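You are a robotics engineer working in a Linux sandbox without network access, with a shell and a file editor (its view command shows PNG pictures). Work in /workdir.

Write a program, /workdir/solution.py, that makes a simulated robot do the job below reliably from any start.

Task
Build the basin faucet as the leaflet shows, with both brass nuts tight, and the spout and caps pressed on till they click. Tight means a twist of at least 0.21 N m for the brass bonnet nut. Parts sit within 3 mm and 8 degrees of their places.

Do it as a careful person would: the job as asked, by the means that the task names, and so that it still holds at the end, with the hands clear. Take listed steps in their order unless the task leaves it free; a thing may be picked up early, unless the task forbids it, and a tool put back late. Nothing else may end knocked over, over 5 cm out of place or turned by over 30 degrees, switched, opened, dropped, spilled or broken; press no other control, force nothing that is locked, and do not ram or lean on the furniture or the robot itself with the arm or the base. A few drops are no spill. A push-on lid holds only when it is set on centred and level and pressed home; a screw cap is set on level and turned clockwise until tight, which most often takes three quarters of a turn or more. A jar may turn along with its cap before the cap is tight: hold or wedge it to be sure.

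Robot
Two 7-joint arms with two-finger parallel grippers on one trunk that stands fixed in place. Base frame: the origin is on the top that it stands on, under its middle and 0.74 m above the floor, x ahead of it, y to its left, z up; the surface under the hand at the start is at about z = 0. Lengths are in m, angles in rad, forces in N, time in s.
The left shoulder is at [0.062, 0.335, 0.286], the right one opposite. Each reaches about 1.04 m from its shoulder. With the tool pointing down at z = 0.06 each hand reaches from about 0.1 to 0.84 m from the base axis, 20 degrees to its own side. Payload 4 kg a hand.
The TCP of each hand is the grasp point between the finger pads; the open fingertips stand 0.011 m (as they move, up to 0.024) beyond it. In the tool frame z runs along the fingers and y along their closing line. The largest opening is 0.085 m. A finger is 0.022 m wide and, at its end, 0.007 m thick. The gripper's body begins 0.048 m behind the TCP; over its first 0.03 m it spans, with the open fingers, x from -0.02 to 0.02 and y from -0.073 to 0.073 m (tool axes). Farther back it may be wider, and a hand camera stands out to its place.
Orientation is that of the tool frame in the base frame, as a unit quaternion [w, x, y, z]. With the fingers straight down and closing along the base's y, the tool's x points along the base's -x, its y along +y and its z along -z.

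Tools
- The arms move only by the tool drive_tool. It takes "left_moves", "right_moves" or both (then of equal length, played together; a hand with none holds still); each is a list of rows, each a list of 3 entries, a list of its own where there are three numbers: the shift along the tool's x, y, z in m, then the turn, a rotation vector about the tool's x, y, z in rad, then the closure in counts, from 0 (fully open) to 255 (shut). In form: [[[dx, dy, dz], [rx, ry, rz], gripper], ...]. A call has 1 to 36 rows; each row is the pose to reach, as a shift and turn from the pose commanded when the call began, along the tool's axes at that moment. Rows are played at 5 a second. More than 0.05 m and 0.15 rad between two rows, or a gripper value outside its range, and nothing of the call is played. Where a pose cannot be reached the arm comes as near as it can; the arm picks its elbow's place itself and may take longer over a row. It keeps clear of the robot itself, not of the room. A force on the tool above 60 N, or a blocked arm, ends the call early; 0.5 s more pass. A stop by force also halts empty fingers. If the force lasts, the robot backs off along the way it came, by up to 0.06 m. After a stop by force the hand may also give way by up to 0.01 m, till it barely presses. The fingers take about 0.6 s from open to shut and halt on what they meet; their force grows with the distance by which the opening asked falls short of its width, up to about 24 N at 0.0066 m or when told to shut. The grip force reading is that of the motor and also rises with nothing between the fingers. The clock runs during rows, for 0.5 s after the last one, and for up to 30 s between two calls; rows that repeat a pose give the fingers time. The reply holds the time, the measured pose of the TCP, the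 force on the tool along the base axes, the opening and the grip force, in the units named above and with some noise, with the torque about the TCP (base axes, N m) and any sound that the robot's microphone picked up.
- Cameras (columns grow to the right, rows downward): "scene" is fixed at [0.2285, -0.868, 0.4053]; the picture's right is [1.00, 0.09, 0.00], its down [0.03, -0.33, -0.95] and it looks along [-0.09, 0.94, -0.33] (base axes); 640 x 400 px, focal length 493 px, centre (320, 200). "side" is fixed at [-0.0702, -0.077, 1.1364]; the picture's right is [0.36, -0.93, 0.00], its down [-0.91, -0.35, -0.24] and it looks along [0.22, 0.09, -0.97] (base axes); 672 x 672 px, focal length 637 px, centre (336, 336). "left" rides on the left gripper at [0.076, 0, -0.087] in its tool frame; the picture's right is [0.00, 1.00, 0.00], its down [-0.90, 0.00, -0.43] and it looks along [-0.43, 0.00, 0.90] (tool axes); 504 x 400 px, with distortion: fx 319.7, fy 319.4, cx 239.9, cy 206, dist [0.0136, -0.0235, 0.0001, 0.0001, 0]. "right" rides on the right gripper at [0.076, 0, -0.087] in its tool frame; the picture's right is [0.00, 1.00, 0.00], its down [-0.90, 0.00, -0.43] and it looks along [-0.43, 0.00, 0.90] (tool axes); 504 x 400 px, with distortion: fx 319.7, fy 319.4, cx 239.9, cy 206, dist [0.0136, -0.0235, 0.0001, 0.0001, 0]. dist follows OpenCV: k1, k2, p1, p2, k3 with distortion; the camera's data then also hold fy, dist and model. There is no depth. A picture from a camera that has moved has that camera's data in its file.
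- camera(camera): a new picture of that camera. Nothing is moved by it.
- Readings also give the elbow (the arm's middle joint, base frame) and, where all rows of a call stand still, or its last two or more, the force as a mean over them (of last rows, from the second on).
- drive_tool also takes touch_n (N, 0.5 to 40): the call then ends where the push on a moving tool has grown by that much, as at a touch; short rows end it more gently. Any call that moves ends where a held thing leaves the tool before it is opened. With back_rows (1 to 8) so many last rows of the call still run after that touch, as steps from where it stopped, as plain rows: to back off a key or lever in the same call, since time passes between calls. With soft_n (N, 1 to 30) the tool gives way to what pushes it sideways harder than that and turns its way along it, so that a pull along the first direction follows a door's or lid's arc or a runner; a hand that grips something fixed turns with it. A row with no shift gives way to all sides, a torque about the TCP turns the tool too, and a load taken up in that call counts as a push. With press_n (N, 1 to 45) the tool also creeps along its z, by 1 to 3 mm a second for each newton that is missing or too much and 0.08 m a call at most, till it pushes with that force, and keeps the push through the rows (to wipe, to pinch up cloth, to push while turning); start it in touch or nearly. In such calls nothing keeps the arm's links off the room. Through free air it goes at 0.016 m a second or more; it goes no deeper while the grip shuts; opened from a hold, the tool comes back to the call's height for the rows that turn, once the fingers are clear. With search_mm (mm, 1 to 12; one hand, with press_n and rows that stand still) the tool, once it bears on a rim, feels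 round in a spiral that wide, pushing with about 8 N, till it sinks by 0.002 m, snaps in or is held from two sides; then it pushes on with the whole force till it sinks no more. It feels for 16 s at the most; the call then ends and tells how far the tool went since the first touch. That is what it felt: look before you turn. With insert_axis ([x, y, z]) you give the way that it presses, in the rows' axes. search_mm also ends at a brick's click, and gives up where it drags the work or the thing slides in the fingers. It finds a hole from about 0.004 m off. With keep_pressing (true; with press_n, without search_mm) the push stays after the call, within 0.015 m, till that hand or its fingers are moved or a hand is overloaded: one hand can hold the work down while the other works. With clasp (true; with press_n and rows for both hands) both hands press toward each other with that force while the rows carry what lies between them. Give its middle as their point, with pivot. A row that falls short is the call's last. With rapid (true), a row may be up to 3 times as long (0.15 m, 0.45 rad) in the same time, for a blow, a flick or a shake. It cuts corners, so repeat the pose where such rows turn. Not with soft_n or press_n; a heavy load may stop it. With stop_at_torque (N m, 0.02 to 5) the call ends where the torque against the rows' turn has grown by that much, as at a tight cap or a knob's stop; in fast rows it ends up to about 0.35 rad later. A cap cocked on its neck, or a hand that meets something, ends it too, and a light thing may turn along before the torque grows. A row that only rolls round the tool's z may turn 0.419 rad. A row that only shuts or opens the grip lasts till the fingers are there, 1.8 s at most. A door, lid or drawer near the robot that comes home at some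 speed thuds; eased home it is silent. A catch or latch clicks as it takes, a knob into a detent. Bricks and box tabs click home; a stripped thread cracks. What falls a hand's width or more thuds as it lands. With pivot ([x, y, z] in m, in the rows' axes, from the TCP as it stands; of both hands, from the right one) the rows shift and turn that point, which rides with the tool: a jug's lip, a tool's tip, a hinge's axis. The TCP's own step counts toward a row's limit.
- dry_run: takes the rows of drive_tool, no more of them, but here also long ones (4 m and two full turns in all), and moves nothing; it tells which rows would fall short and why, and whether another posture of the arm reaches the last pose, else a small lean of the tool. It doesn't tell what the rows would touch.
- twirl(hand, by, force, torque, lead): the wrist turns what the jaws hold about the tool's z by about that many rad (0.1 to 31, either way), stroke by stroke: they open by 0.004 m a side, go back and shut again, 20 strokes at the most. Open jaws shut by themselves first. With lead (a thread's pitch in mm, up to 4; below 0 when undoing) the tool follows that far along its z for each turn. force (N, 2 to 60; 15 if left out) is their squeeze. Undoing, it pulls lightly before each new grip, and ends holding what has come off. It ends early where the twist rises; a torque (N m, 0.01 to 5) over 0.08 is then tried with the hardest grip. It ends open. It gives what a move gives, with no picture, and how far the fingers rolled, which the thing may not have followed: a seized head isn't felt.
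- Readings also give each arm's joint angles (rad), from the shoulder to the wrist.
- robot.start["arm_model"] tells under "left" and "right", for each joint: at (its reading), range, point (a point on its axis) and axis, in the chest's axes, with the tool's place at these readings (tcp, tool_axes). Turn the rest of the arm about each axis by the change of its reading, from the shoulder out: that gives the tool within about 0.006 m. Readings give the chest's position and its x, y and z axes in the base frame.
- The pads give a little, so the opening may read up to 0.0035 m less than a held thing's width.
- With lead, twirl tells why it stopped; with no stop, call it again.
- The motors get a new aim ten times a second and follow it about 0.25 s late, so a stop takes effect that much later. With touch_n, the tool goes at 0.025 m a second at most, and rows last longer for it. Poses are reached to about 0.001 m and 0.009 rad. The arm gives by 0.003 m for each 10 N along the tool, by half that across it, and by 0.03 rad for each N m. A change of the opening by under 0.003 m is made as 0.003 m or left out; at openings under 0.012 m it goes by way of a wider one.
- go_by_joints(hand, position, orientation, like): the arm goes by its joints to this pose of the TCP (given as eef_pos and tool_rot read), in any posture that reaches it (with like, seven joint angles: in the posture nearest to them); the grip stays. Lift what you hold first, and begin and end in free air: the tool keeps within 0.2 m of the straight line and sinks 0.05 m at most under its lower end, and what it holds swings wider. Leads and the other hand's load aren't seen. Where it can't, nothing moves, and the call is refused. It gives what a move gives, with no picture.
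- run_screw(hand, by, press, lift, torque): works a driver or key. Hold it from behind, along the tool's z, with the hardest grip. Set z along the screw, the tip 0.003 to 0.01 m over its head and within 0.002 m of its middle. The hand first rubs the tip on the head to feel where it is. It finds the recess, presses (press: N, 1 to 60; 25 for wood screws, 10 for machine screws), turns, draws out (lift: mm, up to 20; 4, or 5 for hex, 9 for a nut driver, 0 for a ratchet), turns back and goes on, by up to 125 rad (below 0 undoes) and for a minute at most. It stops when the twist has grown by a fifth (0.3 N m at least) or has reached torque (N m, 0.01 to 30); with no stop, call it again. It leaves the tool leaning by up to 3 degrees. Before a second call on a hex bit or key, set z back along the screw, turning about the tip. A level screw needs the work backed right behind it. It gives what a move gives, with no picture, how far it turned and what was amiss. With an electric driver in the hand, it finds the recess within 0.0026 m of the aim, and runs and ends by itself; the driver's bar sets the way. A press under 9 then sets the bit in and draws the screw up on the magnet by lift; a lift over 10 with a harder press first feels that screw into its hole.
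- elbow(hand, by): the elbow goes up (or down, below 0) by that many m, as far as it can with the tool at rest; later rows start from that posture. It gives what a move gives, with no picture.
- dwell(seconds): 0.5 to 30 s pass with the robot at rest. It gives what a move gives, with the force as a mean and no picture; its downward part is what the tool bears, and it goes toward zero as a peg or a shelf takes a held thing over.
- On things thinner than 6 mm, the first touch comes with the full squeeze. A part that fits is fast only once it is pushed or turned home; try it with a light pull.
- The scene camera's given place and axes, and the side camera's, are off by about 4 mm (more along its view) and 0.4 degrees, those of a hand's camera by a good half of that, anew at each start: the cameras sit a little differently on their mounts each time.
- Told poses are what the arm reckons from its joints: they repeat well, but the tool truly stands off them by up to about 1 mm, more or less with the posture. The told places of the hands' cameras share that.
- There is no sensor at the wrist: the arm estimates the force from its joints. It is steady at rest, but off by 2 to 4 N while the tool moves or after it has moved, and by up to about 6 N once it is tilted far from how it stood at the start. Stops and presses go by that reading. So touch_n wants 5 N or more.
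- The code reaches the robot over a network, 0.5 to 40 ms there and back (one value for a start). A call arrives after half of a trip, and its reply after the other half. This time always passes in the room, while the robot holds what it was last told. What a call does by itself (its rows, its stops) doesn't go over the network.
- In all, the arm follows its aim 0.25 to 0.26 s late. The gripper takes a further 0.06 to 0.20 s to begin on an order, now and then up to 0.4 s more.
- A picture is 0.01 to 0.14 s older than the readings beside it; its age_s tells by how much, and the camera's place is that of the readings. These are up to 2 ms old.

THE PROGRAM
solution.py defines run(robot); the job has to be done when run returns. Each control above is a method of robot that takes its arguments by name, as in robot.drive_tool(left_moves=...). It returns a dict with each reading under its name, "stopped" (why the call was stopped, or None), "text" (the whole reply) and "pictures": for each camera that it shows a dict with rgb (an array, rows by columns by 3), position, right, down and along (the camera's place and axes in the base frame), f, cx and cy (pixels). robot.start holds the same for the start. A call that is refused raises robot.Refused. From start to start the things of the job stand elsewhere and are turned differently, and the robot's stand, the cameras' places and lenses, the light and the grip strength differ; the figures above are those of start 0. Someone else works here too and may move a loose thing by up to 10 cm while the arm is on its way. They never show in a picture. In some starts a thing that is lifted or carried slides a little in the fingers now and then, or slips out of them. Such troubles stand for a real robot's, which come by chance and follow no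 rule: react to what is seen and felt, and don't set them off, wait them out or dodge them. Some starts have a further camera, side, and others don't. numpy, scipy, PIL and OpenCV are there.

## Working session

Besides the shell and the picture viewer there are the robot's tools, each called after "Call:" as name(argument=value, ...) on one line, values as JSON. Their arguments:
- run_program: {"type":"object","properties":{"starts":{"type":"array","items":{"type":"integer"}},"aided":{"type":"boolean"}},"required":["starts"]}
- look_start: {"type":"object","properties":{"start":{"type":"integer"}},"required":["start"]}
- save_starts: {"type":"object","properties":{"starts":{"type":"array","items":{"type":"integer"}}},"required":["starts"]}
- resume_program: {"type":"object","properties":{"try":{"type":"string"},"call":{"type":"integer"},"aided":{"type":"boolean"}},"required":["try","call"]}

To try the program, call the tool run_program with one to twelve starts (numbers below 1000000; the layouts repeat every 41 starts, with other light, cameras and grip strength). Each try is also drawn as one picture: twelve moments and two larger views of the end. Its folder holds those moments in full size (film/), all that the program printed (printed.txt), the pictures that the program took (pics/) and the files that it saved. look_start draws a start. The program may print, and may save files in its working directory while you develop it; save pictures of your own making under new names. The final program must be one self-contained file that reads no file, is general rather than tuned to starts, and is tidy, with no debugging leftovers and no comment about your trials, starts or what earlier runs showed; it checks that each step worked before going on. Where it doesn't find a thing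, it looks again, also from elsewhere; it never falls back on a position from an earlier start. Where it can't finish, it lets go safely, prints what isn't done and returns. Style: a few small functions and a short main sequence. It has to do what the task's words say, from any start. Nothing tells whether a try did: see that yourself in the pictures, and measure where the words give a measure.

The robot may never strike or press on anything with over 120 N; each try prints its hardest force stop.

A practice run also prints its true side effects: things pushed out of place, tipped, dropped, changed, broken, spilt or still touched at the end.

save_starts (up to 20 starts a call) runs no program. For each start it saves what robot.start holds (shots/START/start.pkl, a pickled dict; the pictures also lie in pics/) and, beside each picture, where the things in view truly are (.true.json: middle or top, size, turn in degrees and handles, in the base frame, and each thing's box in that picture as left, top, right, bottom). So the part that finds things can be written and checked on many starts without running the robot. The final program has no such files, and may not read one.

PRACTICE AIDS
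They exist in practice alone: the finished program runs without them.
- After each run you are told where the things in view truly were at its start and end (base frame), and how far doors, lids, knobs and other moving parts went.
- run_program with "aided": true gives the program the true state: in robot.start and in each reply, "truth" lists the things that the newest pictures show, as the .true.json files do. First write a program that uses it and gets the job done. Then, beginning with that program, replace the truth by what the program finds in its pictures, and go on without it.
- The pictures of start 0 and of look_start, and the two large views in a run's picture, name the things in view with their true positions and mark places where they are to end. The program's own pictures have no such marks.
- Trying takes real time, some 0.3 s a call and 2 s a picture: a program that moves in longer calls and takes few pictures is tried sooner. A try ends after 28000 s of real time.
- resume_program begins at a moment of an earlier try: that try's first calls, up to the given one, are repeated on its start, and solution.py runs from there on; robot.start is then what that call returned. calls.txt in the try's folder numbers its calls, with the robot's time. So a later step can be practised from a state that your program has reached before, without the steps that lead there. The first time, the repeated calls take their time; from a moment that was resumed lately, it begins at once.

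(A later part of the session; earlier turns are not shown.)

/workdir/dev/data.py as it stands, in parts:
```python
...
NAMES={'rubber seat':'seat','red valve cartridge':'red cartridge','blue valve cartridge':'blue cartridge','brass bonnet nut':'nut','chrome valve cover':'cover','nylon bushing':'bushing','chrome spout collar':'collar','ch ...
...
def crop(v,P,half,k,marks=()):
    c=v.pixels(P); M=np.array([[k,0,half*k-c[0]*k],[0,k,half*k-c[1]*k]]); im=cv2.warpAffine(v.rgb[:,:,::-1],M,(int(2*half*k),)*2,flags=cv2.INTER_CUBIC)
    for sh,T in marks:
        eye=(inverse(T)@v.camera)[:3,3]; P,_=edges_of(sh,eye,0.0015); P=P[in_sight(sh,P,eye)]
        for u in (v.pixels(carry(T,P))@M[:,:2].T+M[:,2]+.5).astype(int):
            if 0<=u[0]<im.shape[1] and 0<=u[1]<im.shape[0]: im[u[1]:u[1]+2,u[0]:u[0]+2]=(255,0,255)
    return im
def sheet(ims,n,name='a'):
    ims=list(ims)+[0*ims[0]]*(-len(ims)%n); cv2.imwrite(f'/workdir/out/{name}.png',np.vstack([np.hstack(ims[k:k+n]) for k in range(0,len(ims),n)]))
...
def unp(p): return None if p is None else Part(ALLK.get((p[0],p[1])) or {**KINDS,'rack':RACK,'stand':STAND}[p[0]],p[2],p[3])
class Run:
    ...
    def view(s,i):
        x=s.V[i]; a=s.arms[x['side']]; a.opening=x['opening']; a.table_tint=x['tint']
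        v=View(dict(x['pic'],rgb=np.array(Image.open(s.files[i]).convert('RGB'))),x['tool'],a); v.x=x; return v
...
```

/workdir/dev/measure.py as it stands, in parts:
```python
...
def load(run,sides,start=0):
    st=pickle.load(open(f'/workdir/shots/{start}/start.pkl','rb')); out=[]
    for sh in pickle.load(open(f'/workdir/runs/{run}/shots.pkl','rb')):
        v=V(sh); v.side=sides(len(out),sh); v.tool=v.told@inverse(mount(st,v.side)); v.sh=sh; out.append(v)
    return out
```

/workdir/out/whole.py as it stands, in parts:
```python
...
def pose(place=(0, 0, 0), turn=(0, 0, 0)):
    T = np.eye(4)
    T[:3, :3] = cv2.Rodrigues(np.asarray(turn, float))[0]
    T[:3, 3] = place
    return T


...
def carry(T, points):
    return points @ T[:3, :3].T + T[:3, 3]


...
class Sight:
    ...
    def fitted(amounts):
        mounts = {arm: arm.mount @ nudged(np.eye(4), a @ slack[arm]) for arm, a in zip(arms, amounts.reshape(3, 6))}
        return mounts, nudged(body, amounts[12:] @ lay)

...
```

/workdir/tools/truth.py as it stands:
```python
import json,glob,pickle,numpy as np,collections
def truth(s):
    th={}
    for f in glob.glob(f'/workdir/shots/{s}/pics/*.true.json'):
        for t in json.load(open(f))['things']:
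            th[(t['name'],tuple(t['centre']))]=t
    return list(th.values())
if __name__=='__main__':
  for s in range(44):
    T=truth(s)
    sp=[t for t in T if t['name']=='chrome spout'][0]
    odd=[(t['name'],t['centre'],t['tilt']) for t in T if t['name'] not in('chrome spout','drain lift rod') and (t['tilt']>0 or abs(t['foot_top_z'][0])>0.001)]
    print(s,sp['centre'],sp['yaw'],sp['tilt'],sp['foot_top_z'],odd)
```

```bash
cd /workdir; cat dev/logwrap.py; cat dev/data.py; cat tools/build.sh tools/tr.sh
```

```text
# ================================================================ DEV ONLY: logging
import pickle as _pk, time as _tm, traceback as _tb
np.set_printoptions(precision=2, suppress=True, linewidth=250)
_LOG = open('log.txt', 'w'); _ST = dict(depth=0, clock=0, call=0, truth=None, stack=[], bench=None); _VIEWS = []; _CALLS = []
_NAMES = {'rubber seat': 'seat', 'red valve cartridge': 'red cartridge', 'blue valve cartridge': 'blue cartridge', 'brass bonnet nut': 'nut', 'chrome valve cover': 'cover', 'nylon bushing': 'bushing', 'chrome spout collar': 'collar', 'chrome spout': 'spout', 'cross handle': 'handle', 'red index cap': 'red cap', 'blue index cap': 'blue cap', 'drain lift rod': 'rod'}
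def _log(*a):
    _LOG.write('%4d %6.1f ' % (_ST['call'], _ST['clock']) + ' ' * _ST['depth'] + ' '.join(map(str, a)) + '\n'); _LOG.flush()
def _err(part, T=None):
    T = part.pose if T is None else T
    pts = next(skin_of(placed(part.kind.shape, T), .002)); c = (pts.min(0) + pts.max(0)) / 2
    if part.kind.name != 'spout': c = carry(T, np.array([0, 0, (next(skin_of(part.kind.shape, .002))[:, 2].max()) / 2]))
    else: c = carry(T, np.array([.049, 0, .042]))
    ts = [t for t in _ST['truth'] or [] if _NAMES.get(t['name']) == part.kind.name]
    if not ts: return 'notruth'
    t = min(ts, key=lambda t: np.linalg.norm(t['centre'] - c))
    return 'true-est %s yaw %s/%.0f tilt %s/%.0f' % ((t['centre'] - c) * 1e3, t['yaw'], np.degrees(bearing(T[:3, 0])), t['tilt'], np.degrees(angle_between(T[:3, 2], Z)))
class _Robot:
    def __init__(s, r): s.r = r; s.start = r.start; s.Refused = r.Refused
    def __getattr__(s, name):
        def call(**k):
            _ST['call'] += 1
            try: r = getattr(s.r, name)(**k)
            except s.Refused as e:
                _log('REFUSED', name, str(e)[:300], np.array(k.get('position', 0)) * 1e3); _CALLS.append((name, k, str(e))); _ST['call'] -= 1; raise
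            _CALLS.append((name, k, {a: ({c: {x: y for x, y in p.items() if x != 'rgb'} for c, p in b.items()} if a == 'pictures' else b) for a, b in r.items()}))
            _ST['clock'] = r.get('clock', _ST['clock'])
            if name == 'camera': _ST['truth'] = r.get('truth'); _ST['pic'] = r['pictures'][k['camera']]; return r
            side = k.get('hand') or ('left' if 'left_moves' in k else 'right' if 'right_moves' in k else None)
            if side:
                heard = [l for l in r['text'].split('\n') if 'heard' in l or 'short' in l]
                rows = k.get(side + '_moves'); opt = {a: b for a, b in k.items() if a not in ('hand', 'position', 'orientation', 'like', 'insert_axis', side + '_moves')}
                miss = 'miss %.1f dq %.2f' % (np.linalg.norm(np.subtract(r[side + '_eef_pos'], k['position'])) * 1e3, np.abs(np.subtract(r[side + '_joint angles'], k['like'])).max()) if 'like' in k else ''
                _log('.', name[:5], side[0], len(rows) if rows else '', np.array(rows[-1][0]) * 1e3 if rows else '', opt or '', '->', np.array(r[side + '_eef_pos']) * 1e3, 'F', np.array(r[side + '_force']).round(1), 'o %.1f' % (r[side + '_opening'] * 1e3), miss,
                     *(['STOP:', r['stopped']] if r['stopped'] else []), *heard, *([r.get('fingers rolled'), r.get('strokes'), np.array(r[side + '_torque']) * 100] if name == 'twirl' or 'stop_at_torque' in k else []))
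            return r
        return call
def _wrap(name, before=None, after=None, owner=None):
    f = getattr(owner, name) if owner else globals()[name]
    def g(*a, **k):
        if before: _log(name, before(*a, **k))
        _ST['depth'] += 1; _ST['stack'].append(name); t = _tm.process_time()
        try: r = f(*a, **k)
        except Trouble as e: _log('TROUBLE in', name, e); raise
        finally: _ST['depth'] -= 1; _ST['stack'].pop()
        if after: _log(name + '=', after(r, *a, **k), 'cpu %.1f' % (_tm.process_time() - t))
        return r
    setattr(owner, name, g) if owner else globals().__setitem__(name, g)
def _p(p): return None if p is None else (p.kind.name, p.kind.width, p.pose.copy(), p.mark)
_look = Arm.look
def _look2(arm):
    v = _look(arm); b = _ST['bench']; pic = dict(_ST['pic']); rgb = pic.pop('rgb')
    _VIEWS.append(dict(call=_ST['call'], stack=list(_ST['stack']), pic=pic, tool=v.tool, opening=v.opening, side=arm.side, mount=arm.mount, tint=arm.table_tint, truth=_ST['truth'], load=_p(arm.load), step=len(b.fitted)))
    v.index = len(_VIEWS) - 1
    return v
Arm.look = _look2
_init = Bench.__init__
def _init2(s, robot): _init(s, robot); _ST['bench'] = s; _ST['told'] = {a.side: a.mount for a in s.arms}
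Bench.__init__ = _init2
def _note(view, **k): _VIEWS[view.index].update(k); return 'v%d' % view.index
def _way(w): return None if w is None else '%s slant %.0f goal %s' % (w.arm.side, np.degrees(angle_between(w.grip[:3, 2], -Z)), w.goal[:3, 3] * 1e3) + (' THEN ' + _way(w.then) if w.then else '')
def _surveyed(r, b):
    _ST.setdefault('surveys', []).append(dict(body=b.body, loose=[_p(p) for p in b.loose], other=b.other_things.astype(np.float16), mounts={a.side: a.mount for a in b.arms}))
    keep = _ST['truth']; _ST['truth'] = [t for v in _VIEWS[-22:] for t in v['truth'] or []]
    s = 'body %s yaw %.1f ' % (b.body[:3, 3] * 1e3, np.degrees(bearing(b.body[:3, 0]))) + ''.join('\n      %s %s %.2f %s' % (p.kind.name, p.pose[:3, 3] * 1e3, p.mark, _err(p)) for p in b.loose); _ST['truth'] = keep
    return s
_wrap('survey', lambda b: '', _surveyed, Bench)
_wrap('review', None, lambda r, b, p, vs: ' '.join(_note(v, part=_p(p)) for v in vs) + ' %s %s' % (p.pose[:3, 3] * 1e3, _err(p)), Bench)
_sighted = sighted
def sighted(*a, **k):
    r = _sighted(*a, **k)
    if _ST['stack'][-1:] == ['review']: _log('sighted', r.kind.name, r.pose[:3, 3] * 1e3, '%.2f' % r.mark)
    return r
_wrap('fit', lambda b, k, s: '=========== %d %s %s' % (len(b.fitted), k.name, s))
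_wrap('choose_way', None, lambda r, *a: _way(r))
_wrap('feel_load', None, lambda v, arm: _note(v, felt=_p(arm.load)) + ' %s %s %s' % (arm.load.pose[:3, 3] * 1e3, np.degrees(arm.load.pose[:2, 2]), _err(arm.load, v.tool @ arm.load.pose)))
_wrap('as_seen', None, lambda r, b, vs, g, *a: ' '.join(_note(v, body=r @ inverse(g) @ b.body, goal=r) for v in vs) + ' %s %.2f' % ((r - g)[:3, 3] * 1e3, np.degrees(turn_of(inverse(g) @ r)[2])))
_wrap('check', None, lambda r, b, arm, p: _VIEWS[-1].update(part=_p(p)) or 'v%d %s %s' % (len(_VIEWS) - 1, r, _err(p)))
for _n in ('take', 'grasp', 'let_go', 'line_up', 'set_on', 'set_down', 'hand_over', 'click_home', 'regrip', 'tighten', 'free_hands', 'put_away', 'slip_in'):
    if _n in globals(): _wrap(_n, lambda *a, **k: '')
_run = run
def run(robot):
    try: _run(_Robot(robot))
    except Exception: _log(_tb.format_exc()); print(_tb.format_exc()[-600:])
    finally:
        b = _ST['bench']; _log('END')
        _pk.dump(dict(calls=_CALLS, views=_VIEWS, surveys=_ST.get('surveys'), start={k: v for k, v in robot.start.items() if k != 'pictures'}, told=_ST['told'], fitted=[_p(p) for p in b.fitted]), open('views.pkl', 'wb'))
import sys,pickle,glob,types,time,os
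sys.path[:0]=['/workdir/tools']
_src=''.join(open(f).read() for f in sorted(glob.glob('/workdir/src/*.py')))
open('/workdir/out/whole.py','w').write(_src); sys.path.insert(0,'/workdir/out')
from whole import *
import whole
from truth import truth
np.set_printoptions(precision=3,suppress=True,linewidth=220)
KINDS={k.name:k for k,_ in STEPS}
NAMES={'rubber seat':'seat','red valve cartridge':'red cartridge','blue valve cartridge':'blue cartridge','brass bonnet nut':'nut','chrome valve cover':'cover','nylon bushing':'bushing','chrome spout collar':'collar','chrome spout':'spout','cross handle':'handle','red index cap':'red cap','blue index cap':'blue cap','drain lift rod':'rod'}
STARTS=(44,47,48,49,54,55,57,60,65,68,72,76)
def fixed_tool(pic,side,told):
    M=told.copy(); M[:3,3]=(.0757,0,-.0871)
    return shifted(camera_pose(pic)@inverse(M),-np.array({'left':(-1,-.05,1.7),'right':(-.45,-.35,.05)}[side])*MM)
class Bot:
    def __init__(s,start): s.start=start
def survey_data(s,run='016'):
    D=pickle.load(open(f'/workdir/runs/{run}_start{s}/shots.pkl','rb')); st=dict(D['start']); st['pictures']={}
    for x in D['shots']:
        T=pose(st[x['side']+'_eef_pos'],Rotation.from_quat(np.roll(st[x['side']+'_tool_rot'],-1)).as_rotvec())@x['mount']
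        st['pictures'][x['side']]=dict(position=T[:3,3],right=T[:3,0],down=T[:3,1],along=T[:3,2])
    arms={k:Arm(Bot(st),k) for k in('left','right')}; views=[]
    for x in D['shots']:
        a=arms[x['side']]; a.opening=x['opening']; views.append(View(x['pic'],fixed_tool(x['pic'],x['side'],x['mount']),a))
    return arms,views
def true_parts(s):
    return [(NAMES[t['name']],pose([*t['centre'][:2],t['foot_top_z'][0]],(0,0,np.radians(t['yaw']))),t) for t in truth(s%41)]
def crop(v,P,half,k,marks=()):
    c=v.pixels(P); M=np.array([[k,0,half*k-c[0]*k],[0,k,half*k-c[1]*k]]); im=cv2.warpAffine(v.rgb[:,:,::-1],M,(int(2*half*k),)*2,flags=cv2.INTER_CUBIC)
    for sh,T in marks:
        eye=(inverse(T)@v.camera)[:3,3]; P,_=edges_of(sh,eye,0.0015); P=P[in_sight(sh,P,eye)]
        for u in (v.pixels(carry(T,P))@M[:,:2].T+M[:,2]+.5).astype(int):
            if 0<=u[0]<im.shape[1] and 0<=u[1]<im.shape[0]: im[u[1]:u[1]+2,u[0]:u[0]+2]=(255,0,255)
    return im
def sheet(ims,n,name='a'):
    ims=list(ims)+[0*ims[0]]*(-len(ims)%n); cv2.imwrite(f'/workdir/out/{name}.png',np.vstack([np.hstack(ims[k:k+n]) for k in range(0,len(ims),n)]))
def calibrated(s):
    arms,views=survey_data(s); m,body=pickle.load(open(f'/workdir/out/cal{s}.pkl','rb'))
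    for k in arms: arms[k].mount=m[k]
    return arms,[v for v in views if v.opening>0.08],body
from PIL import Image
ALLK={(k.name,k.width):k for k in [*FOR_PASSING.values(),*KINDS.values(),FOR_SETTING_DOWN[HANDLE],RACK,STAND]}
def unp(p): return None if p is None else Part(ALLK.get((p[0],p[1])) or {**KINDS,'rack':RACK,'stand':STAND}[p[0]],p[2],p[3])
class Run:
    def __init__(s,name):
        s.dir=glob.glob(f'/workdir/runs/{name}')[0]; s.D=pickle.load(open(s.dir+'/views.pkl','rb')); s.V=s.D['views']; st=dict(s.D['start']); st['pictures']={}
        for side,m in s.D['told'].items():
            T=pose(st[side+'_eef_pos'],Rotation.from_quat(np.roll(st[side+'_tool_rot'],-1)).as_rotvec())@m
            st['pictures'][side]=dict(position=T[:3,3],right=T[:3,0],down=T[:3,1],along=T[:3,2])
        s.arms={k:Arm(Bot(st),k) for k in('left','right')}; s.sv=s.D['surveys']
        for k,a in s.arms.items(): a.told_mount=a.mount
        if int(name[:3])<=21:
            for x in s.V: x['tool']=fixed_tool(x['pic'],x['side'],s.D['told'][x['side']])
        if s.sv:
            s.body=s.sv[0]['body']
            for k,a in s.arms.items(): a.mount=s.sv[0]['mounts'][k]
        s.fitted=[unp(p) for p in s.D['fitted']]
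        s.files=sorted(glob.glob(s.dir+'/pics/*.png'),key=lambda f:int(os.path.basename(f).split('_')[0])); s.files=[f for f in s.files if not os.path.basename(f).startswith('000_')]
    def view(s,i):
        x=s.V[i]; a=s.arms[x['side']]; a.opening=x['opening']; a.table_tint=x['tint']
        v=View(dict(x['pic'],rgb=np.array(Image.open(s.files[i]).convert('RGB'))),x['tool'],a); v.x=x; return v
    def truth(s,i,name): return [t for t in s.V[i]['truth'] or [] if NAMES.get(t['name'])==name]
def ba_run(name):
    R=Run(name); M=pickle.load(open('/workdir/out/ba.pkl','rb'))[1]
    for k,a in R.arms.items(): a.mount=M.get((name,k),a.mount)
    return R
def tpose(t): return pose([*t['centre'][:2],t['foot_top_z'][0]],(0,0,np.radians(t['yaw'])))
def bench_of(R,k,nfit,angles=None):
    B=Bench.__new__(Bench); B.arms=list(R.arms.values()); sv=R.sv[k]; B.body=sv['body']; B.loose=[unp(p) for p in sv['loose']]; B.fitted=R.fitted[:nfit]; B.other_things=sv['other'].astype(np.float32); B.surveys=1; B.failed=[]
    return B
def put(arm,tool): arm.tool=arm.aim=tool; arm.angles=arm.posture(tool)
import collections
def why(B,part,kind,T=None,sl=None):
    C=Clearance(B,part); T=part.pose if T is None else T
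    for arm in B.arms:
        for slant in sl or sorted(slants(kind.slant)):
            c=collections.Counter()
            for g in grips_of(kind,slant):
                tool=T@g
                if not(abs(tool[2,1])<.14 and tool[2,2]<0): continue
                if C.under(C.near,carry(tool,finger_points(kind.width*MM+PLAY)),-MM): c['fingers']+=1; continue
                r='ok'
                for n,t in zip('gsu',(tool,tool@STAND_OFF,shifted(tool,.1*Z))):
                    a=arm.posture(t)
                    if a is None: r='ik'+n; break
                    tl,j=arm.chain(a); P=carry(tl,HAND_POINTS); links=(np.linspace(j[3],j[5],9)[:,None]+LINK_RING).reshape(-1,3)
                    if C.under(C.far,P,8*MM): r='hand'+n; break
                    if C.under(C.far,links,8*MM): r='link'+n; break
                    if inside(C.columns,P).any(): r='col'+n; break
                c[r]+=1
            print(arm.side[0],slant,dict(c))
def hmap(B,name='a',marks=()):
    h=Clearance(B).near; im=cv2.applyColorMap(np.uint8(np.clip(h/0.3,0,1)**.5*255),cv2.COLORMAP_TURBO)
    for m in marks: cv2.circle(im,tuple(int(x[0]) for x in ROOM.cells(m[None])[::-1]),14,(255,255,255),1)
    cv2.imwrite(f'/workdir/out/{name}.png',im[::-1,::-1])
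#!/bin/bash
# build.sh [dev]
cd /workdir; cat src/*.py > solution.py
[ "$1" = dev ] && cat dev/logwrap.py >> solution.py
python -c "import ast;ast.parse(open('solution.py').read())" && wc -l solution.py
#!/bin/bash
# tr.sh RUN START [before] [after] [nth]: log around nth trouble
f=runs/$1_start$2/log.txt; n=$(grep -n "TROUBLE in fit\|REFUSED" $f | sed -n "${5:-1}p" | cut -d: -f1)
echo "--- $f"; sed -n "$((n-${3:-12})),$((n+${4:-2}))p" $f | sed 's/; the commanded pose.*//; s/  */ /g; s/\[ /[/g' | cut -c1-190
```

View /workdir/start0/pics/000_side.png

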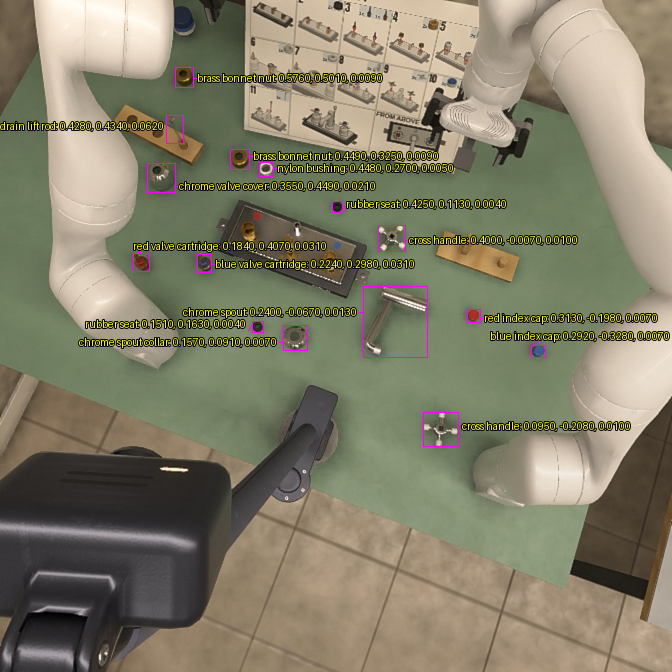

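```bash
cd /workdir && ls runs | sed 's/_start.*//' | uniq -c | tr '\n' ' '; ls runs/022_start118 | head -20; cat runs/022_start118/printed.txt | head -20; ls dev tools out | tr '\n' ' '; cat tools/truth.py; df -h . | tail -1
```

```text
      1 002       1 005       1 006       1 007       1 008       3 009       1 010       1 011       1 012       1 013       1 014       1 015      12 016       4 017       1 018      12 019       2 020       5 021      12 022 calls.txt
film
film.png
log.txt
pics
printed.txt
solution.py
views.pkl
trouble: the right arm has no free way
trouble: the nut slipped
trouble: the fingers don't hold the nut
trouble: the fingers don't hold the nut
trouble: the fingers don't hold the nut
not done: nut, cover, cover, bushing, collar, spout, handle, handle, red cap, blue cap, rod
dev: ba.py ba2.py data.py e1.py e2.py e3.py e4.py e5.py e6.py e7.py e8.py fitdim.py lib0.py lib1.py logwrap.py m1.py m2.py m3.py m4.py m5.py measure.py o1.py o2.py o3.py o4.py o5.py p1.py p10.py p11.py p2.py p3.py p4.py p5.py p6.py p7.py p8.py p9.py q1.py q2.py q3.py q4.py q5.py q6.py q7.py r1.py r2.py r3.py r4.py r5.py s1.py s10.py s11.py s12.py s13.py s2.py s3.py s4.py s5.py s6.py s7.py s8.py s9.py stub.py t1.py u1.py u2.py u3.py u4.py u5.py u6.py u7.py u8.py u9.py x1.py x2.py x3.py  out: D0.pkl D1.pkl a.png b.png ba.pkl ba_fix.txt ba_old.pkl c.png cal44.pkl cal47.pkl cal48.pkl cal49.pkl cal54.pkl cal55.pkl cal57.pkl cal60.pkl cal65.pkl cal68.pkl cal72.pkl cal76.pkl found44.pkl found47.pkl found48.pkl found49.pkl found54.pkl found55.pkl found57.pkl found60.pkl found65.pkl found68.pkl found72.pkl found76.pkl l1 l2 side0.png side12.png side18.png side24.png side30.png side36.png side6.png whole.py  tools: build.sh ranges.py reach.py sheet.py tr.sh truth.py import json,glob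,pickle,numpy as np,collections
def truth(s):
    th={}
    for f in glob.glob(f'/workdir/shots/{s}/pics/*.true.json'):
        for t in json.load(open(f))['things']:
            th[(t['name'],tuple(t['centre']))]=t
    return list(th.values())
if __name__=='__main__':
  for s in range(44):
    T=truth(s)
    sp=[t for t in T if t['name']=='chrome spout'][0]
    odd=[(t['name'],t['centre'],t['tilt']) for t in T if t['name'] not in('chrome spout','drain lift rod') and (t['tilt']>0 or abs(t['foot_top_z'][0])>0.001)]
    print(s,sp['centre'],sp['yaw'],sp['tilt'],sp['foot_top_z'],odd)
/dev/vda        252G  3.7G   78G   5% /
```

```bash
cd /workdir && grep -c "left the tool" runs/02[12]_*/log.txt runs/019*/log.txt | tr '\n' ' '; cat > dev/v1.py <<'E'
from data import *
for d in sorted(glob.glob('/workdir/runs/02[12]_*')+glob.glob('/workdir/runs/019_*')):
    try: D=pickle.load(open(d+'/views.pkl','rb'))
    except Exception as e: continue
    seen={}
    for i,v in enumerate(D['views']):
        if not any(s in v['stack'] for s in('survey','review')): continue
        for t in v['truth'] or []:
            n=NAMES.get(t['name'])
            if n and t['tilt']>20 and n!='spout' and not (v['load'] and v['load'][0]==n):
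                seen.setdefault((n,int(t['tilt'])//10*10),(i,t['tilt'],t['centre'],t['foot_top_z']))
    if seen: print(d[-12:],seen)
E
cd dev && python v1.py; cd ..; for f in runs/022*/printed.txt; do echo $f $(cat $f | cut -c1-60 | tr '\n' '|'); done
```

```text
runs/021_start100/log.txt:1 runs/021_start101/log.txt:0 runs/021_start104/log.txt:0 runs/021_start109/log.txt:0 runs/021_start110/log.txt:0 runs/022_start112/log.txt:0 runs/022_start113/log.txt:2 runs/022_start114/log.txt:0 runs/022_start115/log.txt:1 runs/022_start116/log.txt:0 runs/022_start117/log.txt:0 runs/022_start118/log.txt:1 runs/022_start119/log.txt:0 runs/022_start120/log.txt:0 runs/022_start121/log.txt:1 runs/022_start122/log.txt:1 runs/022_start123/log.txt:0 runs/019_start100/log.txt:2 runs/019_start101/log.txt:0 runs/019_start102/log.txt:1 runs/019_start103/log.txt:0 runs/019_start104/log.txt:3 runs/019_start105/log.txt:0 runs/019_start106/log.txt:0 runs/019_start107/log.txt:0 runs/019_start108/log.txt:0 runs/019_start109/log.txt:0 runs/019_start110/log.txt:0 runs/019_start111/log.txt:1 019_start103 {('seat', 100): (54, 104, [0.307, 0.14, 0.04], [0.027, 0.053])}
019_start108 {('seat', 20): (42, 29, [0.305, 0.24, 0.038], [0.027, 0.048])}
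019_start110 {('seat', 90): (33, 90, [0.306, -0.062, 0.039], [0.026, 0.053])}
019_start111 {('collar', 180): (98, 180, [0.073, -0.259, 0.007], [0.0, 0.014])}
022_start113 {('rod', 80): (180, 87, [0.45, 0.142, 0.005], [-0.007, 0.018])}
022_start118 {('nut', 90): (84, 90, [0.221, 0.284, 0.017], [-0.007, 0.04])}
runs/022_start112/printed.txt trouble: no rod is seen|
runs/022_start113/printed.txt trouble: the fingers don't hold the bushing|trouble: the collar slipped|trouble: the rod slipped|trouble: the fingers don't hold the rod|trouble: the rod can't be reached|trouble: the fingers don't hold the rod|trouble: the fingers don't hold the rod|not done: rod|
runs/022_start114/printed.txt trouble: the nut can't be reached|trouble: the nut can't be reached|trouble: the nut can't be reached|trouble: the nut can't be reached|trouble: the nut can't be reached|trouble: the nut can't be reached|trouble: the nut can't be reached|trouble: the nut can't be reached|trouble: the nut can't be reached|not done: nut, cover, cover, bushing, collar, spout, handle,|
runs/022_start115/printed.txt trouble: the left hand stopped short|trouble: the fingers don't hold the seat|trouble: the seat slipped|trouble: the seat can't be reached|trouble: no seat is seen|not done: seat, red cartridge, blue cartridge, nut, nut, cov|
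runs/022_start116/printed.txt trouble: the rod is no longer where it was|
runs/022_start117/printed.txt
runs/022_start118/printed.txt trouble: the right arm has no free way|trouble: the nut slipped|trouble: the fingers don't hold the nut|trouble: the fingers don't hold the nut|trouble: the fingers don't hold the nut|not done: nut, cover, cover, bushing, collar, spout, handle,|
runs/022_start119/printed.txt trouble: the cover is no longer where it was|
runs/022_start120/printed.txt trouble: the rod can't be reached|
runs/022_start121/printed.txt trouble: the cover slipped|trouble: the right hand stopped short|trouble: the spout can't be reached|trouble: the handle can't be reached|trouble: the handle can't be reached|trouble: the handle can't be reached|trouble: the handle can't be reached|trouble: the handle can't be reached|not done: handle, red cap, blue cap, rod|
runs/022_start122/printed.txt trouble: the seat slipped|trouble: the seat can't be reached|trouble: the seat can't be reached|trouble: the seat can't be reached|trouble: the seat can't be reached|not done: seat, red cartridge, blue cartridge, nut, nut, cov|
runs/022_start123/printed.txt
```

```bash
cd /workdir && for s in 112 116 117 119 120 123; do echo "--- $s"; n=$(grep -n "=========== 15" runs/022_start$s/log.txt | tail -1 | cut -d: -f1); tail -n +$n runs/022_start$s/log.txt | grep -E "review=|feel_load=|as_seen=|check=|touch_n|search|choose_way" | sed 's/; the commanded pose.*//; s/  */ /g; s/\[ /[/g' | cut -c1-200; done
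```

```text
--- 112
 806 1418.9 choose_way= right slant 0 goal [342.76 60.01 30.06] cpu 0.3
 815 1439.0 review= v150 v151 [348.03 230.79 4.79] true-est [4.97 1.21 -0.29] yaw -95.0/55 tilt 4/0 cpu 0.1
 817 1442.3 . drive r 8 [-0. 0. 35.] {'touch_n': 8} -> [347.7 230.5 126.3] F [0.7 -2.1 0.4] o 27.6 
 821 1445.4 feel_load= v152 [0.47 -0. 121.81] [-0.02 0.11] true-est [4.82 1.54 -0.29] yaw -95.0/55 tilt 4/0 cpu 0.2
 829 1458.5 as_seen= v153 v154 [0.03 -0.08 -0.41] 0.03 cpu 0.3
 832 1461.3 feel_load= v155 [0.47 -0. 121.81] [-0.02 0.11] true-est [4.9 1.51 -0.29] yaw -105.0/45 tilt 4/0 cpu 0.2
 839 1468.4 . drive r 9 [0.05 -0.07 24.2 ] {'touch_n': 6} -> [342. 59.1 173.5] F [-0.1 -1.1 -1.6] o 14.1 STOP: stopped in row 4 (right hand): the force on the tool changed by as much as was asked
 840 1485.5 . drive r 1 [-0. 0. 0.] {'search_mm': 3, 'press_n': 9} -> [341.5 57.1 170.5] F [1.2 0.4 8.6] o 13.5 
 841 1486.7 . drive r 7 [-0.13 0.1 19.04] {'touch_n': 6} -> [340.6 55.9 171. ] F [1. -0.8 -0.4] o 13.5 STOP: stopped in row 3 (right hand): the force on the tool changed by as much as was asked
 849 1497.9 as_seen= v156 v157 [-0.1 -0.06 -0.22] -0.04 cpu 0.3
 852 1500.6 feel_load= v158 [0.42 -0.18 120.92] [-1.02 0.1 ] true-est [5.8 1.04 1.83] yaw -94.0/45 tilt 4/1 cpu 0.3
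 859 1509.0 . drive r 9 [0.47 -0.09 24.2 ] {'touch_n': 6} -> [344.9 60.9 150.7] F [1. -0.6 0. ] o 13.5 
 865 1515.0 check= v159 [0.28 0.96 0.36] true-est [7.21 1.99 -0.56] yaw -91.0/45 tilt 4/0 cpu 0.2
--- 116
 827 1408.5 choose_way= left slant 0 goal [343.69 59.71 30.02] cpu 0.2
 838 1434.0 review= v151 v152 [386.21 275.04 5.39] true-est [1.79 -0.04 0.11] yaw -93.0/87 tilt 2/0 cpu 0.1
 840 1437.2 . drive l 8 [0. 0. 35.] {'touch_n': 8} -> [386.3 275. 127.2] F [1.8 2.3 0.9] o 28.3 
 844 1440.1 feel_load= v153 [-0.1 0. 121.91] [0. 0.11] true-est [1.81 0.24 0.11] yaw -93.0/87 tilt 2/0 cpu 0.2
 852 1452.9 as_seen= v154 v155 [0.13 0.3 0.33] 0.01 cpu 0.3
 855 1455.6 feel_load= v156 [-0.1 0. 121.91] [0. 0.11] true-est [1.04 -0.59 -0.19] yaw -106.0/75 tilt 2/0 cpu 0.3
 862 1463.6 . drive l 9 [0.01 -0.06 24.2 ] {'touch_n': 6} -> [344. 60.8 152.6] F [2.2 2.5 0.7] o 13.9 
 868 1469.1 check= v157 [0.17 0.86 0.31] true-est [-2.69 0.29 0.48] yaw -106.0/75 tilt 4/0 cpu 0.1
--- 117
 788 1403.3 choose_way= right slant 16 goal [509.58 6.21 29.74] cpu 1.2
 797 1417.3 review= v143 v144 [736.66 -52.5 5.14] true-est [1.34 -3.5 -0.64] yaw -175.0/8 tilt 4/0 cpu 0.1
 799 1420.6 . drive r 8 [0. -0. 35.] {'touch_n': 8} -> [735.4 -52.4 129. ] F [-0.2 -2.3 -1.1] o 27.6 
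 803 1423.7 feel_load= v145 [-32.89 0.18 121. ] [15.16 -0.27] true-est [1.98 -3.06 1.18] yaw -175.0/8 tilt 4/1 cpu 0.2
 812 1437.1 as_seen= v146 v147 [0.11 -0.43 0.51] -0.04 cpu 0.3
 815 1439.8 feel_load= v148 [-32.89 0.18 121. ] [15.16 -0.27] true-est [1.27 -1.94 1.09] yaw 177.0/0 tilt 2/0 cpu 0.2
 817 1442.4 . drive r 9 [-6.38 0.11 23.34] {'touch_n': 6} -> [509.5 5.8 175.7] F [0.7 -1.7 -1.4] o 14.0 STOP: stopped in row 5 (right hand): the force on the tool changed by as much as was asked
 818 1460.9 . drive r 1 [0. 0. -0.] {'search_mm': 3, 'press_n': 9} -> [509.4 8.9 150.2] F [-0.7 -3.9 6.4] o 13.5 
 819 1461.8 . drive r 2 [1.44 0. -5.25] {'touch_n': 6} -> [508.9 9.3 150.3] F [1.1 -2.8 -0.5] o 13.5 
 825 1466.9 check= v149 [0.17 0.95 0.37] true-est [0.41 1.8 0.76] yaw 168.0/-0 tilt 2/0 cpu 0.1
--- 119
 854 1526.3 choose_way= left slant 0 goal [344.12 -40.13 29.99] cpu 0.4
 863 1540.3 review= v153 v154 [432.82 207.03 5.22] true-est [1.18 -0.03 0.28] yaw -79.0/101 tilt 2/0 cpu 0.1
 865 1543.8 . drive l 8 [0. 0. 35.] {'touch_n': 8} -> [433.1 206.9 126.2] F [-0.2 -0.3 1.2] o 27.5 
 869 1546.6 feel_load= v155 [-0.52 0. 121.08] [0.11 -0.02] true-est [1.15 -0.13 0.28] yaw -79.0/101 tilt 2/0 cpu 0.3
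 877 1560.1 as_seen= v156 v157 [0.14 0.01 -0.01] 0.09 cpu 0.4
 880 1562.9 feel_load= v158 [-0.52 0. 121.08] [0.11 -0.02] true-est [1.1 -0.17 0.08] yaw -75.0/105 tilt 2/0 cpu 0.3
 887 1569.9 . drive l 9 [-0.04 -0. 24.2 ] {'touch_n': 6} -> [344. -40.2 173. ] F [-0.1 0.3 1.3] o 14.1 STOP: stopped in row 4 (left hand): the force on the tool changed by as much as was asked
 888 1588.2 . drive l 1 [-0. 0. 0.] {'search_mm': 3, 'press_n': 9} -> [343. -41.7 147.5] F [1.7 0.6 7. ] o 13.7 
 889 1589.1 . drive l 2 [0.02 0.01 -3.57] {'touch_n': 6} -> [341.8 -41.1 147.7] F [2.1 0. 1. ] o 13.7 
 895 1594.2 check= v159 [0.24 0.95 0.36] true-est [-1.13 0.13 0.51] yaw -62.0/105 tilt 1/0 cpu 0.1
--- 120
 905 1552.7 choose_way= left slant 0 goal [343.7 260.04 29.6 ] cpu 0.2
 916 1580.0 review= v162 v163 [406.16 449.26 5.2 ] true-est [-3.16 0.74 -0.7 ] yaw -78.0/101 tilt 4/0 cpu 0.1
 918 1583.5 . drive l 8 [-0. 0. 35.] {'touch_n': 8} -> [406.1 448.2 126.5] F [-0.8 0.5 0.8] o 27.6 
 922 1586.5 feel_load= v164 [0.7 -0. 121.3] [-0.09 -0.14] true-est [-2.34 0.11 -0.7 ] yaw -78.0/101 tilt 4/0 cpu 0.3
 930 1599.2 as_seen= v165 v166 [-0.45 0.09 0.29] -0.05 cpu 0.3
 933 1601.9 feel_load= v167 [0.7 -0. 121.3] [-0.09 -0.14] true-est [-1.62 1.49 0.1 ] yaw -120.0/60 tilt 3/0 cpu 0.2
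 940 1608.8 . drive l 8 [0.05 0.04 23.6 ] {'touch_n': 6} -> [343. 259.3 173.4] F [-0.9 1. 2.1] o 13.6 STOP: stopped in row 3 (left hand): the force on the tool changed by as much as was asked
 941 1625.9 . drive l 1 [0. 0. 0.] {'search_mm': 3, 'press_n': 9} -> [342.9 257.3 171. ] F [2.8 1.8 8.8] o 13.6 
 942 1626.9 . drive l 7 [-0.14 0.14 19.81] {'touch_n': 6} -> [341.8 256.7 170.9] F [-0.5 0.9 1.4] o 13.6 STOP: stopped in row 2 (left hand): the force on the tool changed by as much as was asked
 950 1638.0 as_seen= v168 v169 [-0.31 0.31 0.52] -0.05 cpu 0.3
 953 1640.8 feel_load= v170 [0.85 0.13 122.48] [-1.19 -0.41] true-est [-2.45 1. 3.89] yaw -119.0/59 tilt 6/1 cpu 0.3
 960 1648.8 . drive l 9 [0.51 0.16 24.19] {'touch_n': 6} -> [344.6 258.5 151.9] F [0.5 1.6 1.2] o 13.6 
 966 1654.1 check= v171 [0.18 0.97 0.31] true-est [76.31 53.99 -81.1 ] yaw -151.0/60 tilt 87/0 cpu 0.1
--- 123
 783 1426.7 choose_way= left slant 0 goal [343.94 160.06 29.62] cpu 0.1
 792 1441.2 review= v140 v141 [426.62 434.77 5.26] true-est [1.38 -0.77 0.24] yaw -98.0/82 tilt 2/0 cpu 0.1
 794 1444.5 . drive l 8 [0. -0. 35.] {'touch_n': 8} -> [426.8 434.7 126.7] F [-0.7 -0.2 2.5] o 27.7 
 798 1447.7 feel_load= v142 [-0.09 -0. 121.34] [-0.02 0.11] true-est [1.24 -0.43 0.24] yaw -98.0/82 tilt 2/0 cpu 0.2
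 806 1461.2 as_seen= v143 v144 [0.2 0.23 0.09] -0.04 cpu 0.2
 809 1463.9 feel_load= v145 [-0.09 -0. 121.34] [-0.02 0.11] true-est [0.77 -0.96 -0.86] yaw -135.0/45 tilt 2/0 cpu 0.2
 816 1470.9 . drive l 9 [0.02 -0.05 24.2 ] {'touch_n': 6} -> [343.8 160.4 173.4] F [-1.2 -1. 1.3] o 14.0 STOP: stopped in row 3 (left hand): the force on the tool changed by as much as was asked
 817 1489.4 . drive l 1 [0. 0. -0.] {'search_mm': 3, 'press_n': 9} -> [345. 162.9 149. ] F [-1.7 -2.4 8.8] o 13.7 
 818 1490.2 . drive l 1 [0. 0.02 -2.04] {'touch_n': 6} -> [345. 162.7 149.1] F [-0.8 -3.1 3.7] o 13.7 
 824 1496.1 check= v146 [0.12 0.85 0.31] true-est [0.06 1.98 0.88] yaw -124.0/45 tilt 1/0 cpu 0.1
```

```bash
cd /workdir && cat dev/u8.py; cat dev/u9.py; cat dev/p9.py; python - <<'E'
import sys; sys.path.insert(0,'tools')
from truth import truth
for s in range(41):
    r=[t for t in truth(s) if t['name']=='drain lift rod']
    print(s,[(t['tilt'],t['foot_top_z']) for t in r],end='; ')
E
```

```text
from data import *
R=Run(sys.argv[1]); ims=[]
for i in map(int,sys.argv[2:]):
    v=R.view(i); x=v.x; marks=[]
    p=unp(x.get('felt') or x['load'])
    if p: marks.append((p.kind.shape,v.tool@p.pose))
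    elif x.get('part'): p=unp(x['part']); marks.append((p.kind.shape,p.pose))
    ims.append(crop(v,carry(v.camera,np.array([0,0,.2])),200,1.05,marks))
sheet(ims,3)
from data import *
MOUTH=[Turned("black",[(9,26),(9,26.4)])]
res=collections.defaultdict(lambda:([],[]))
for s in (112,113,116,117,119,120,121,123):
    R=Run(f'022_start{s}'); B=bench_of(R,0,0)
    for k,part in enumerate(R.fitted):
        if part.kind is ROD: continue
        screens=placed(BODY,R.body)+[x for p in R.fitted[:k] for x in p.solids]
        shape=MOUTH if part.kind is SEAT else part.kind.shape
        pos=[i for i,x in enumerate(R.V) if x['stack'][-1:]==['check'] and x['step']==k]
        if part.kind is NUT: pos=[i for i,x in enumerate(R.V) if 'line_up' in x['stack'] and x['step']==k+1][:1]
        neg=[i for i,x in enumerate(R.V) if x['stack'][-1:]==['check'] and x['step']<k][-2:]
        if k<2: neg=list(range(14,20))
        for j,idx in enumerate((pos,neg)):
            for i in idx:
                v=R.view(i)
                if not v.clear[v.cells(part.pose[:3,3])] and j: continue
                T,m=match([v],shape,part.pose,play((.7,.7,.5),(0,0,1)),2,screens=screens)
                res[part.kind.name.split()[-1]][j].append(m[:2])
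for k,(p,n) in res.items():
    p,n=np.array(p),np.array(n)
    f=lambda a:np.percentile(a,[0,15,50,85,100]).round(2)
    print(k,len(p),len(n),'edge+',f(p[:,0]),'-',f(n[:,0]),'\n      paint+',f(p[:,1]),'-',f(n[:,1]))
from data import *
def bench(s,fresh=False):
    arms,views,body=calibrated(s)
    B=Bench.__new__(Bench); B.arms=list(arms.values()); B.body=body; B.loose=[]; B.fitted=[]; B.surveys=0; B.failed=[]
    if fresh:
        B.look_around=lambda:views; B.survey(); pickle.dump((B.loose,B.other_things),open(f'../out/found{s}.pkl','wb'))
    B.loose,B.other_things=pickle.load(open(f'../out/found{s}.pkl','rb'))
    for p in B.loose: p.kind={**KINDS,'rack':RACK,'stand':STAND}[p.kind.name]
    return B
if __name__=='__main__':
  for s in (map(int,sys.argv[1:]) if sys.argv[1:] else STARTS):
    B=bench(s); body=B.body; out=[]; t0=time.time()
    for kind,spot in STEPS:
        ps=[p for p in B.loose if p.kind is kind]; goal=body@pose(np.array([*spot,kind.release])*MM)
        if not ps: out.append(kind.name+':NONE')
        else:
            p=ps[0]
            try:
                w=choose_way(B,p,goal); sl=np.degrees(angle_between((p.pose@w.grip)[:3,2],-Z))
                tag='' if not w.then else 'via' if w.goal[2,3]<.01 else f'>{w.goal[:3,3].round(2)}{np.degrees(angle_between(w.then.grip[:3,2],-Z)):.0f}'
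                if sl>1 or tag: out.append(f'{kind.name}:{w.arm.side[0]}{sl:.0f}{tag}')
            except Trouble: out.append(f'{kind.name}:FAIL{p.pose[:2,3]}')
            B.loose.remove(p)
        B.fitted.append(Part(kind,body@pose(np.array([*spot,kind.home])*MM)))
    print(s,np.round([time.time()-t0]),*out)
0 [(2, [0.005, 0.118])]; 1 [(2, [0.005, 0.118])]; 2 [(2, [0.005, 0.118])]; 3 [(2, [0.005, 0.118])]; 4 [(2, [0.005, 0.118])]; 5 [(2, [0.005, 0.118])]; 6 [(2, [0.005, 0.118])]; 7 [(2, [0.005, 0.118])]; 8 [(2, [0.005, 0.118])]; 9 [(2, [0.005, 0.118])]; 10 [(2, [0.005, 0.118])]; 11 [(2, [0.005, 0.118])]; 12 [(2, [0.005, 0.118])]; 13 [(2, [0.005, 0.118])]; 14 [(2, [0.005, 0.118])]; 15 [(2, [0.005, 0.118])]; 16 [(2, [0.005, 0.118])]; 17 [(2, [0.005, 0.118])]; 18 [(2, [0.005, 0.118])]; 19 [(2, [0.005, 0.118])]; 20 [(2, [0.005, 0.118])]; 21 [(2, [0.005, 0.118])]; 22 [(2, [0.005, 0.118])]; 23 [(2, [0.005, 0.118])]; 24 [(2, [0.005, 0.118])]; 25 [(2, [0.005, 0.118])]; 26 [(2, [0.005, 0.118])]; 27 [(2, [0.005, 0.118])]; 28 [(2, [0.005, 0.118])]; 29 [(2, [0.005, 0.118])]; 30 [(2, [0.005, 0.118])]; 31 [(2, [0.005, 0.118])]; 32 [(2, [0.005, 0.118])]; 33 [(2, [0.005, 0.118])]; 34 [(2, [0.005, 0.118])]; 35 [(2, [0.005, 0.118])]; 36 [(2, [0.005, 0.118])]; 37 [(2, [0.005, 0.118])]; 38 [(2, [0.005, 0.118])]; 39 [(2, [0.005, 0.118])]; 40 [(2, [0.005, 0.118])]; 
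```

```bash
cd /workdir/dev && cat > v2.py <<'E'
from data import *
ims=[]
for name,idx in (('022_start112',(150,151,152,155)),('022_start120',(162,163,164,167)),('022_start119',(153,154,155,158))):
    R=Run(name)
    for i in idx:
        v=R.view(i); x=v.x
        p=unp(x.get('felt') or x['load'])
        T=v.tool@p.pose if p else unp(x['part']).pose
        ims.append(crop(v,carry(T,np.array([0,0,.04 if p else .06])),75,2.2))
sheet(ims,4)
E
python v2.py
```

```text
(no output)
```

View /workdir/out/a.png

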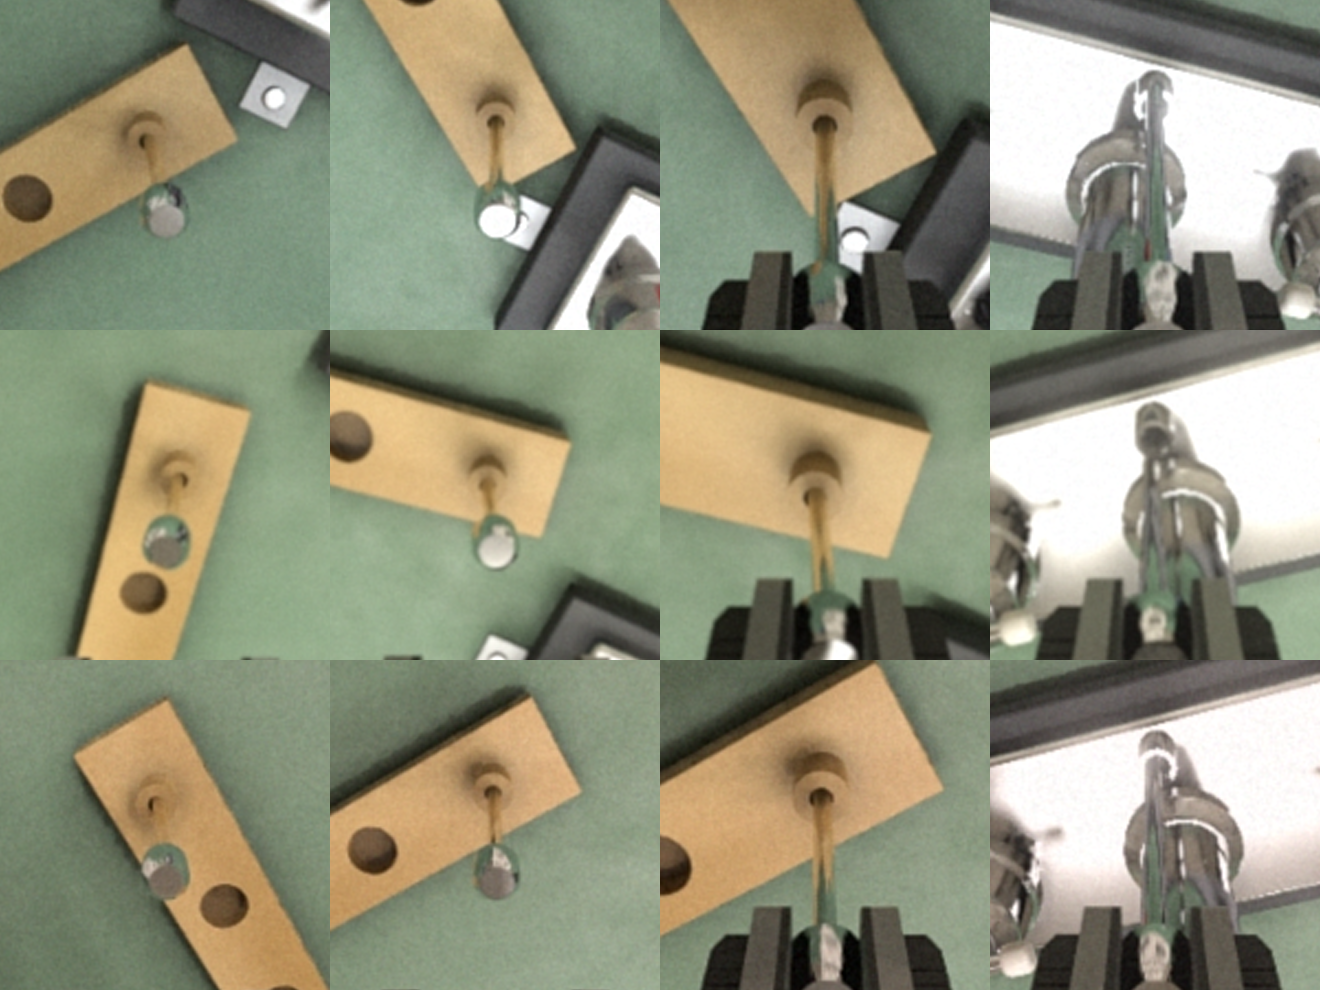

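```bash
cd /workdir/dev && cat > v3.py <<'E'
from data import *
ims=[]
for s in (112,113,116,119,121):
    R=Run(f'022_start{s}')
    pos=[i for i,x in enumerate(R.V) if x['stack'][-1:]==['check'] and x['step']<2]
    P=[R.fitted[k].pose[:3,3]+.018*Z for k in (0,1)]
    for i,p in [(pos[0],P[0]),(pos[1],P[1])]+[(i,P[j]) for i,j in((14,0),(15,1),(16,0),(17,1))]+[([i for i,x in enumerate(R.V) if 'line_up' in x['stack'] and x['step']==2][0],P[1])]:
        ims.append(crop(R.view(i),p,36,2.5))
sheet(ims,7)
E
python v3.py
```

```text
(no output)
```

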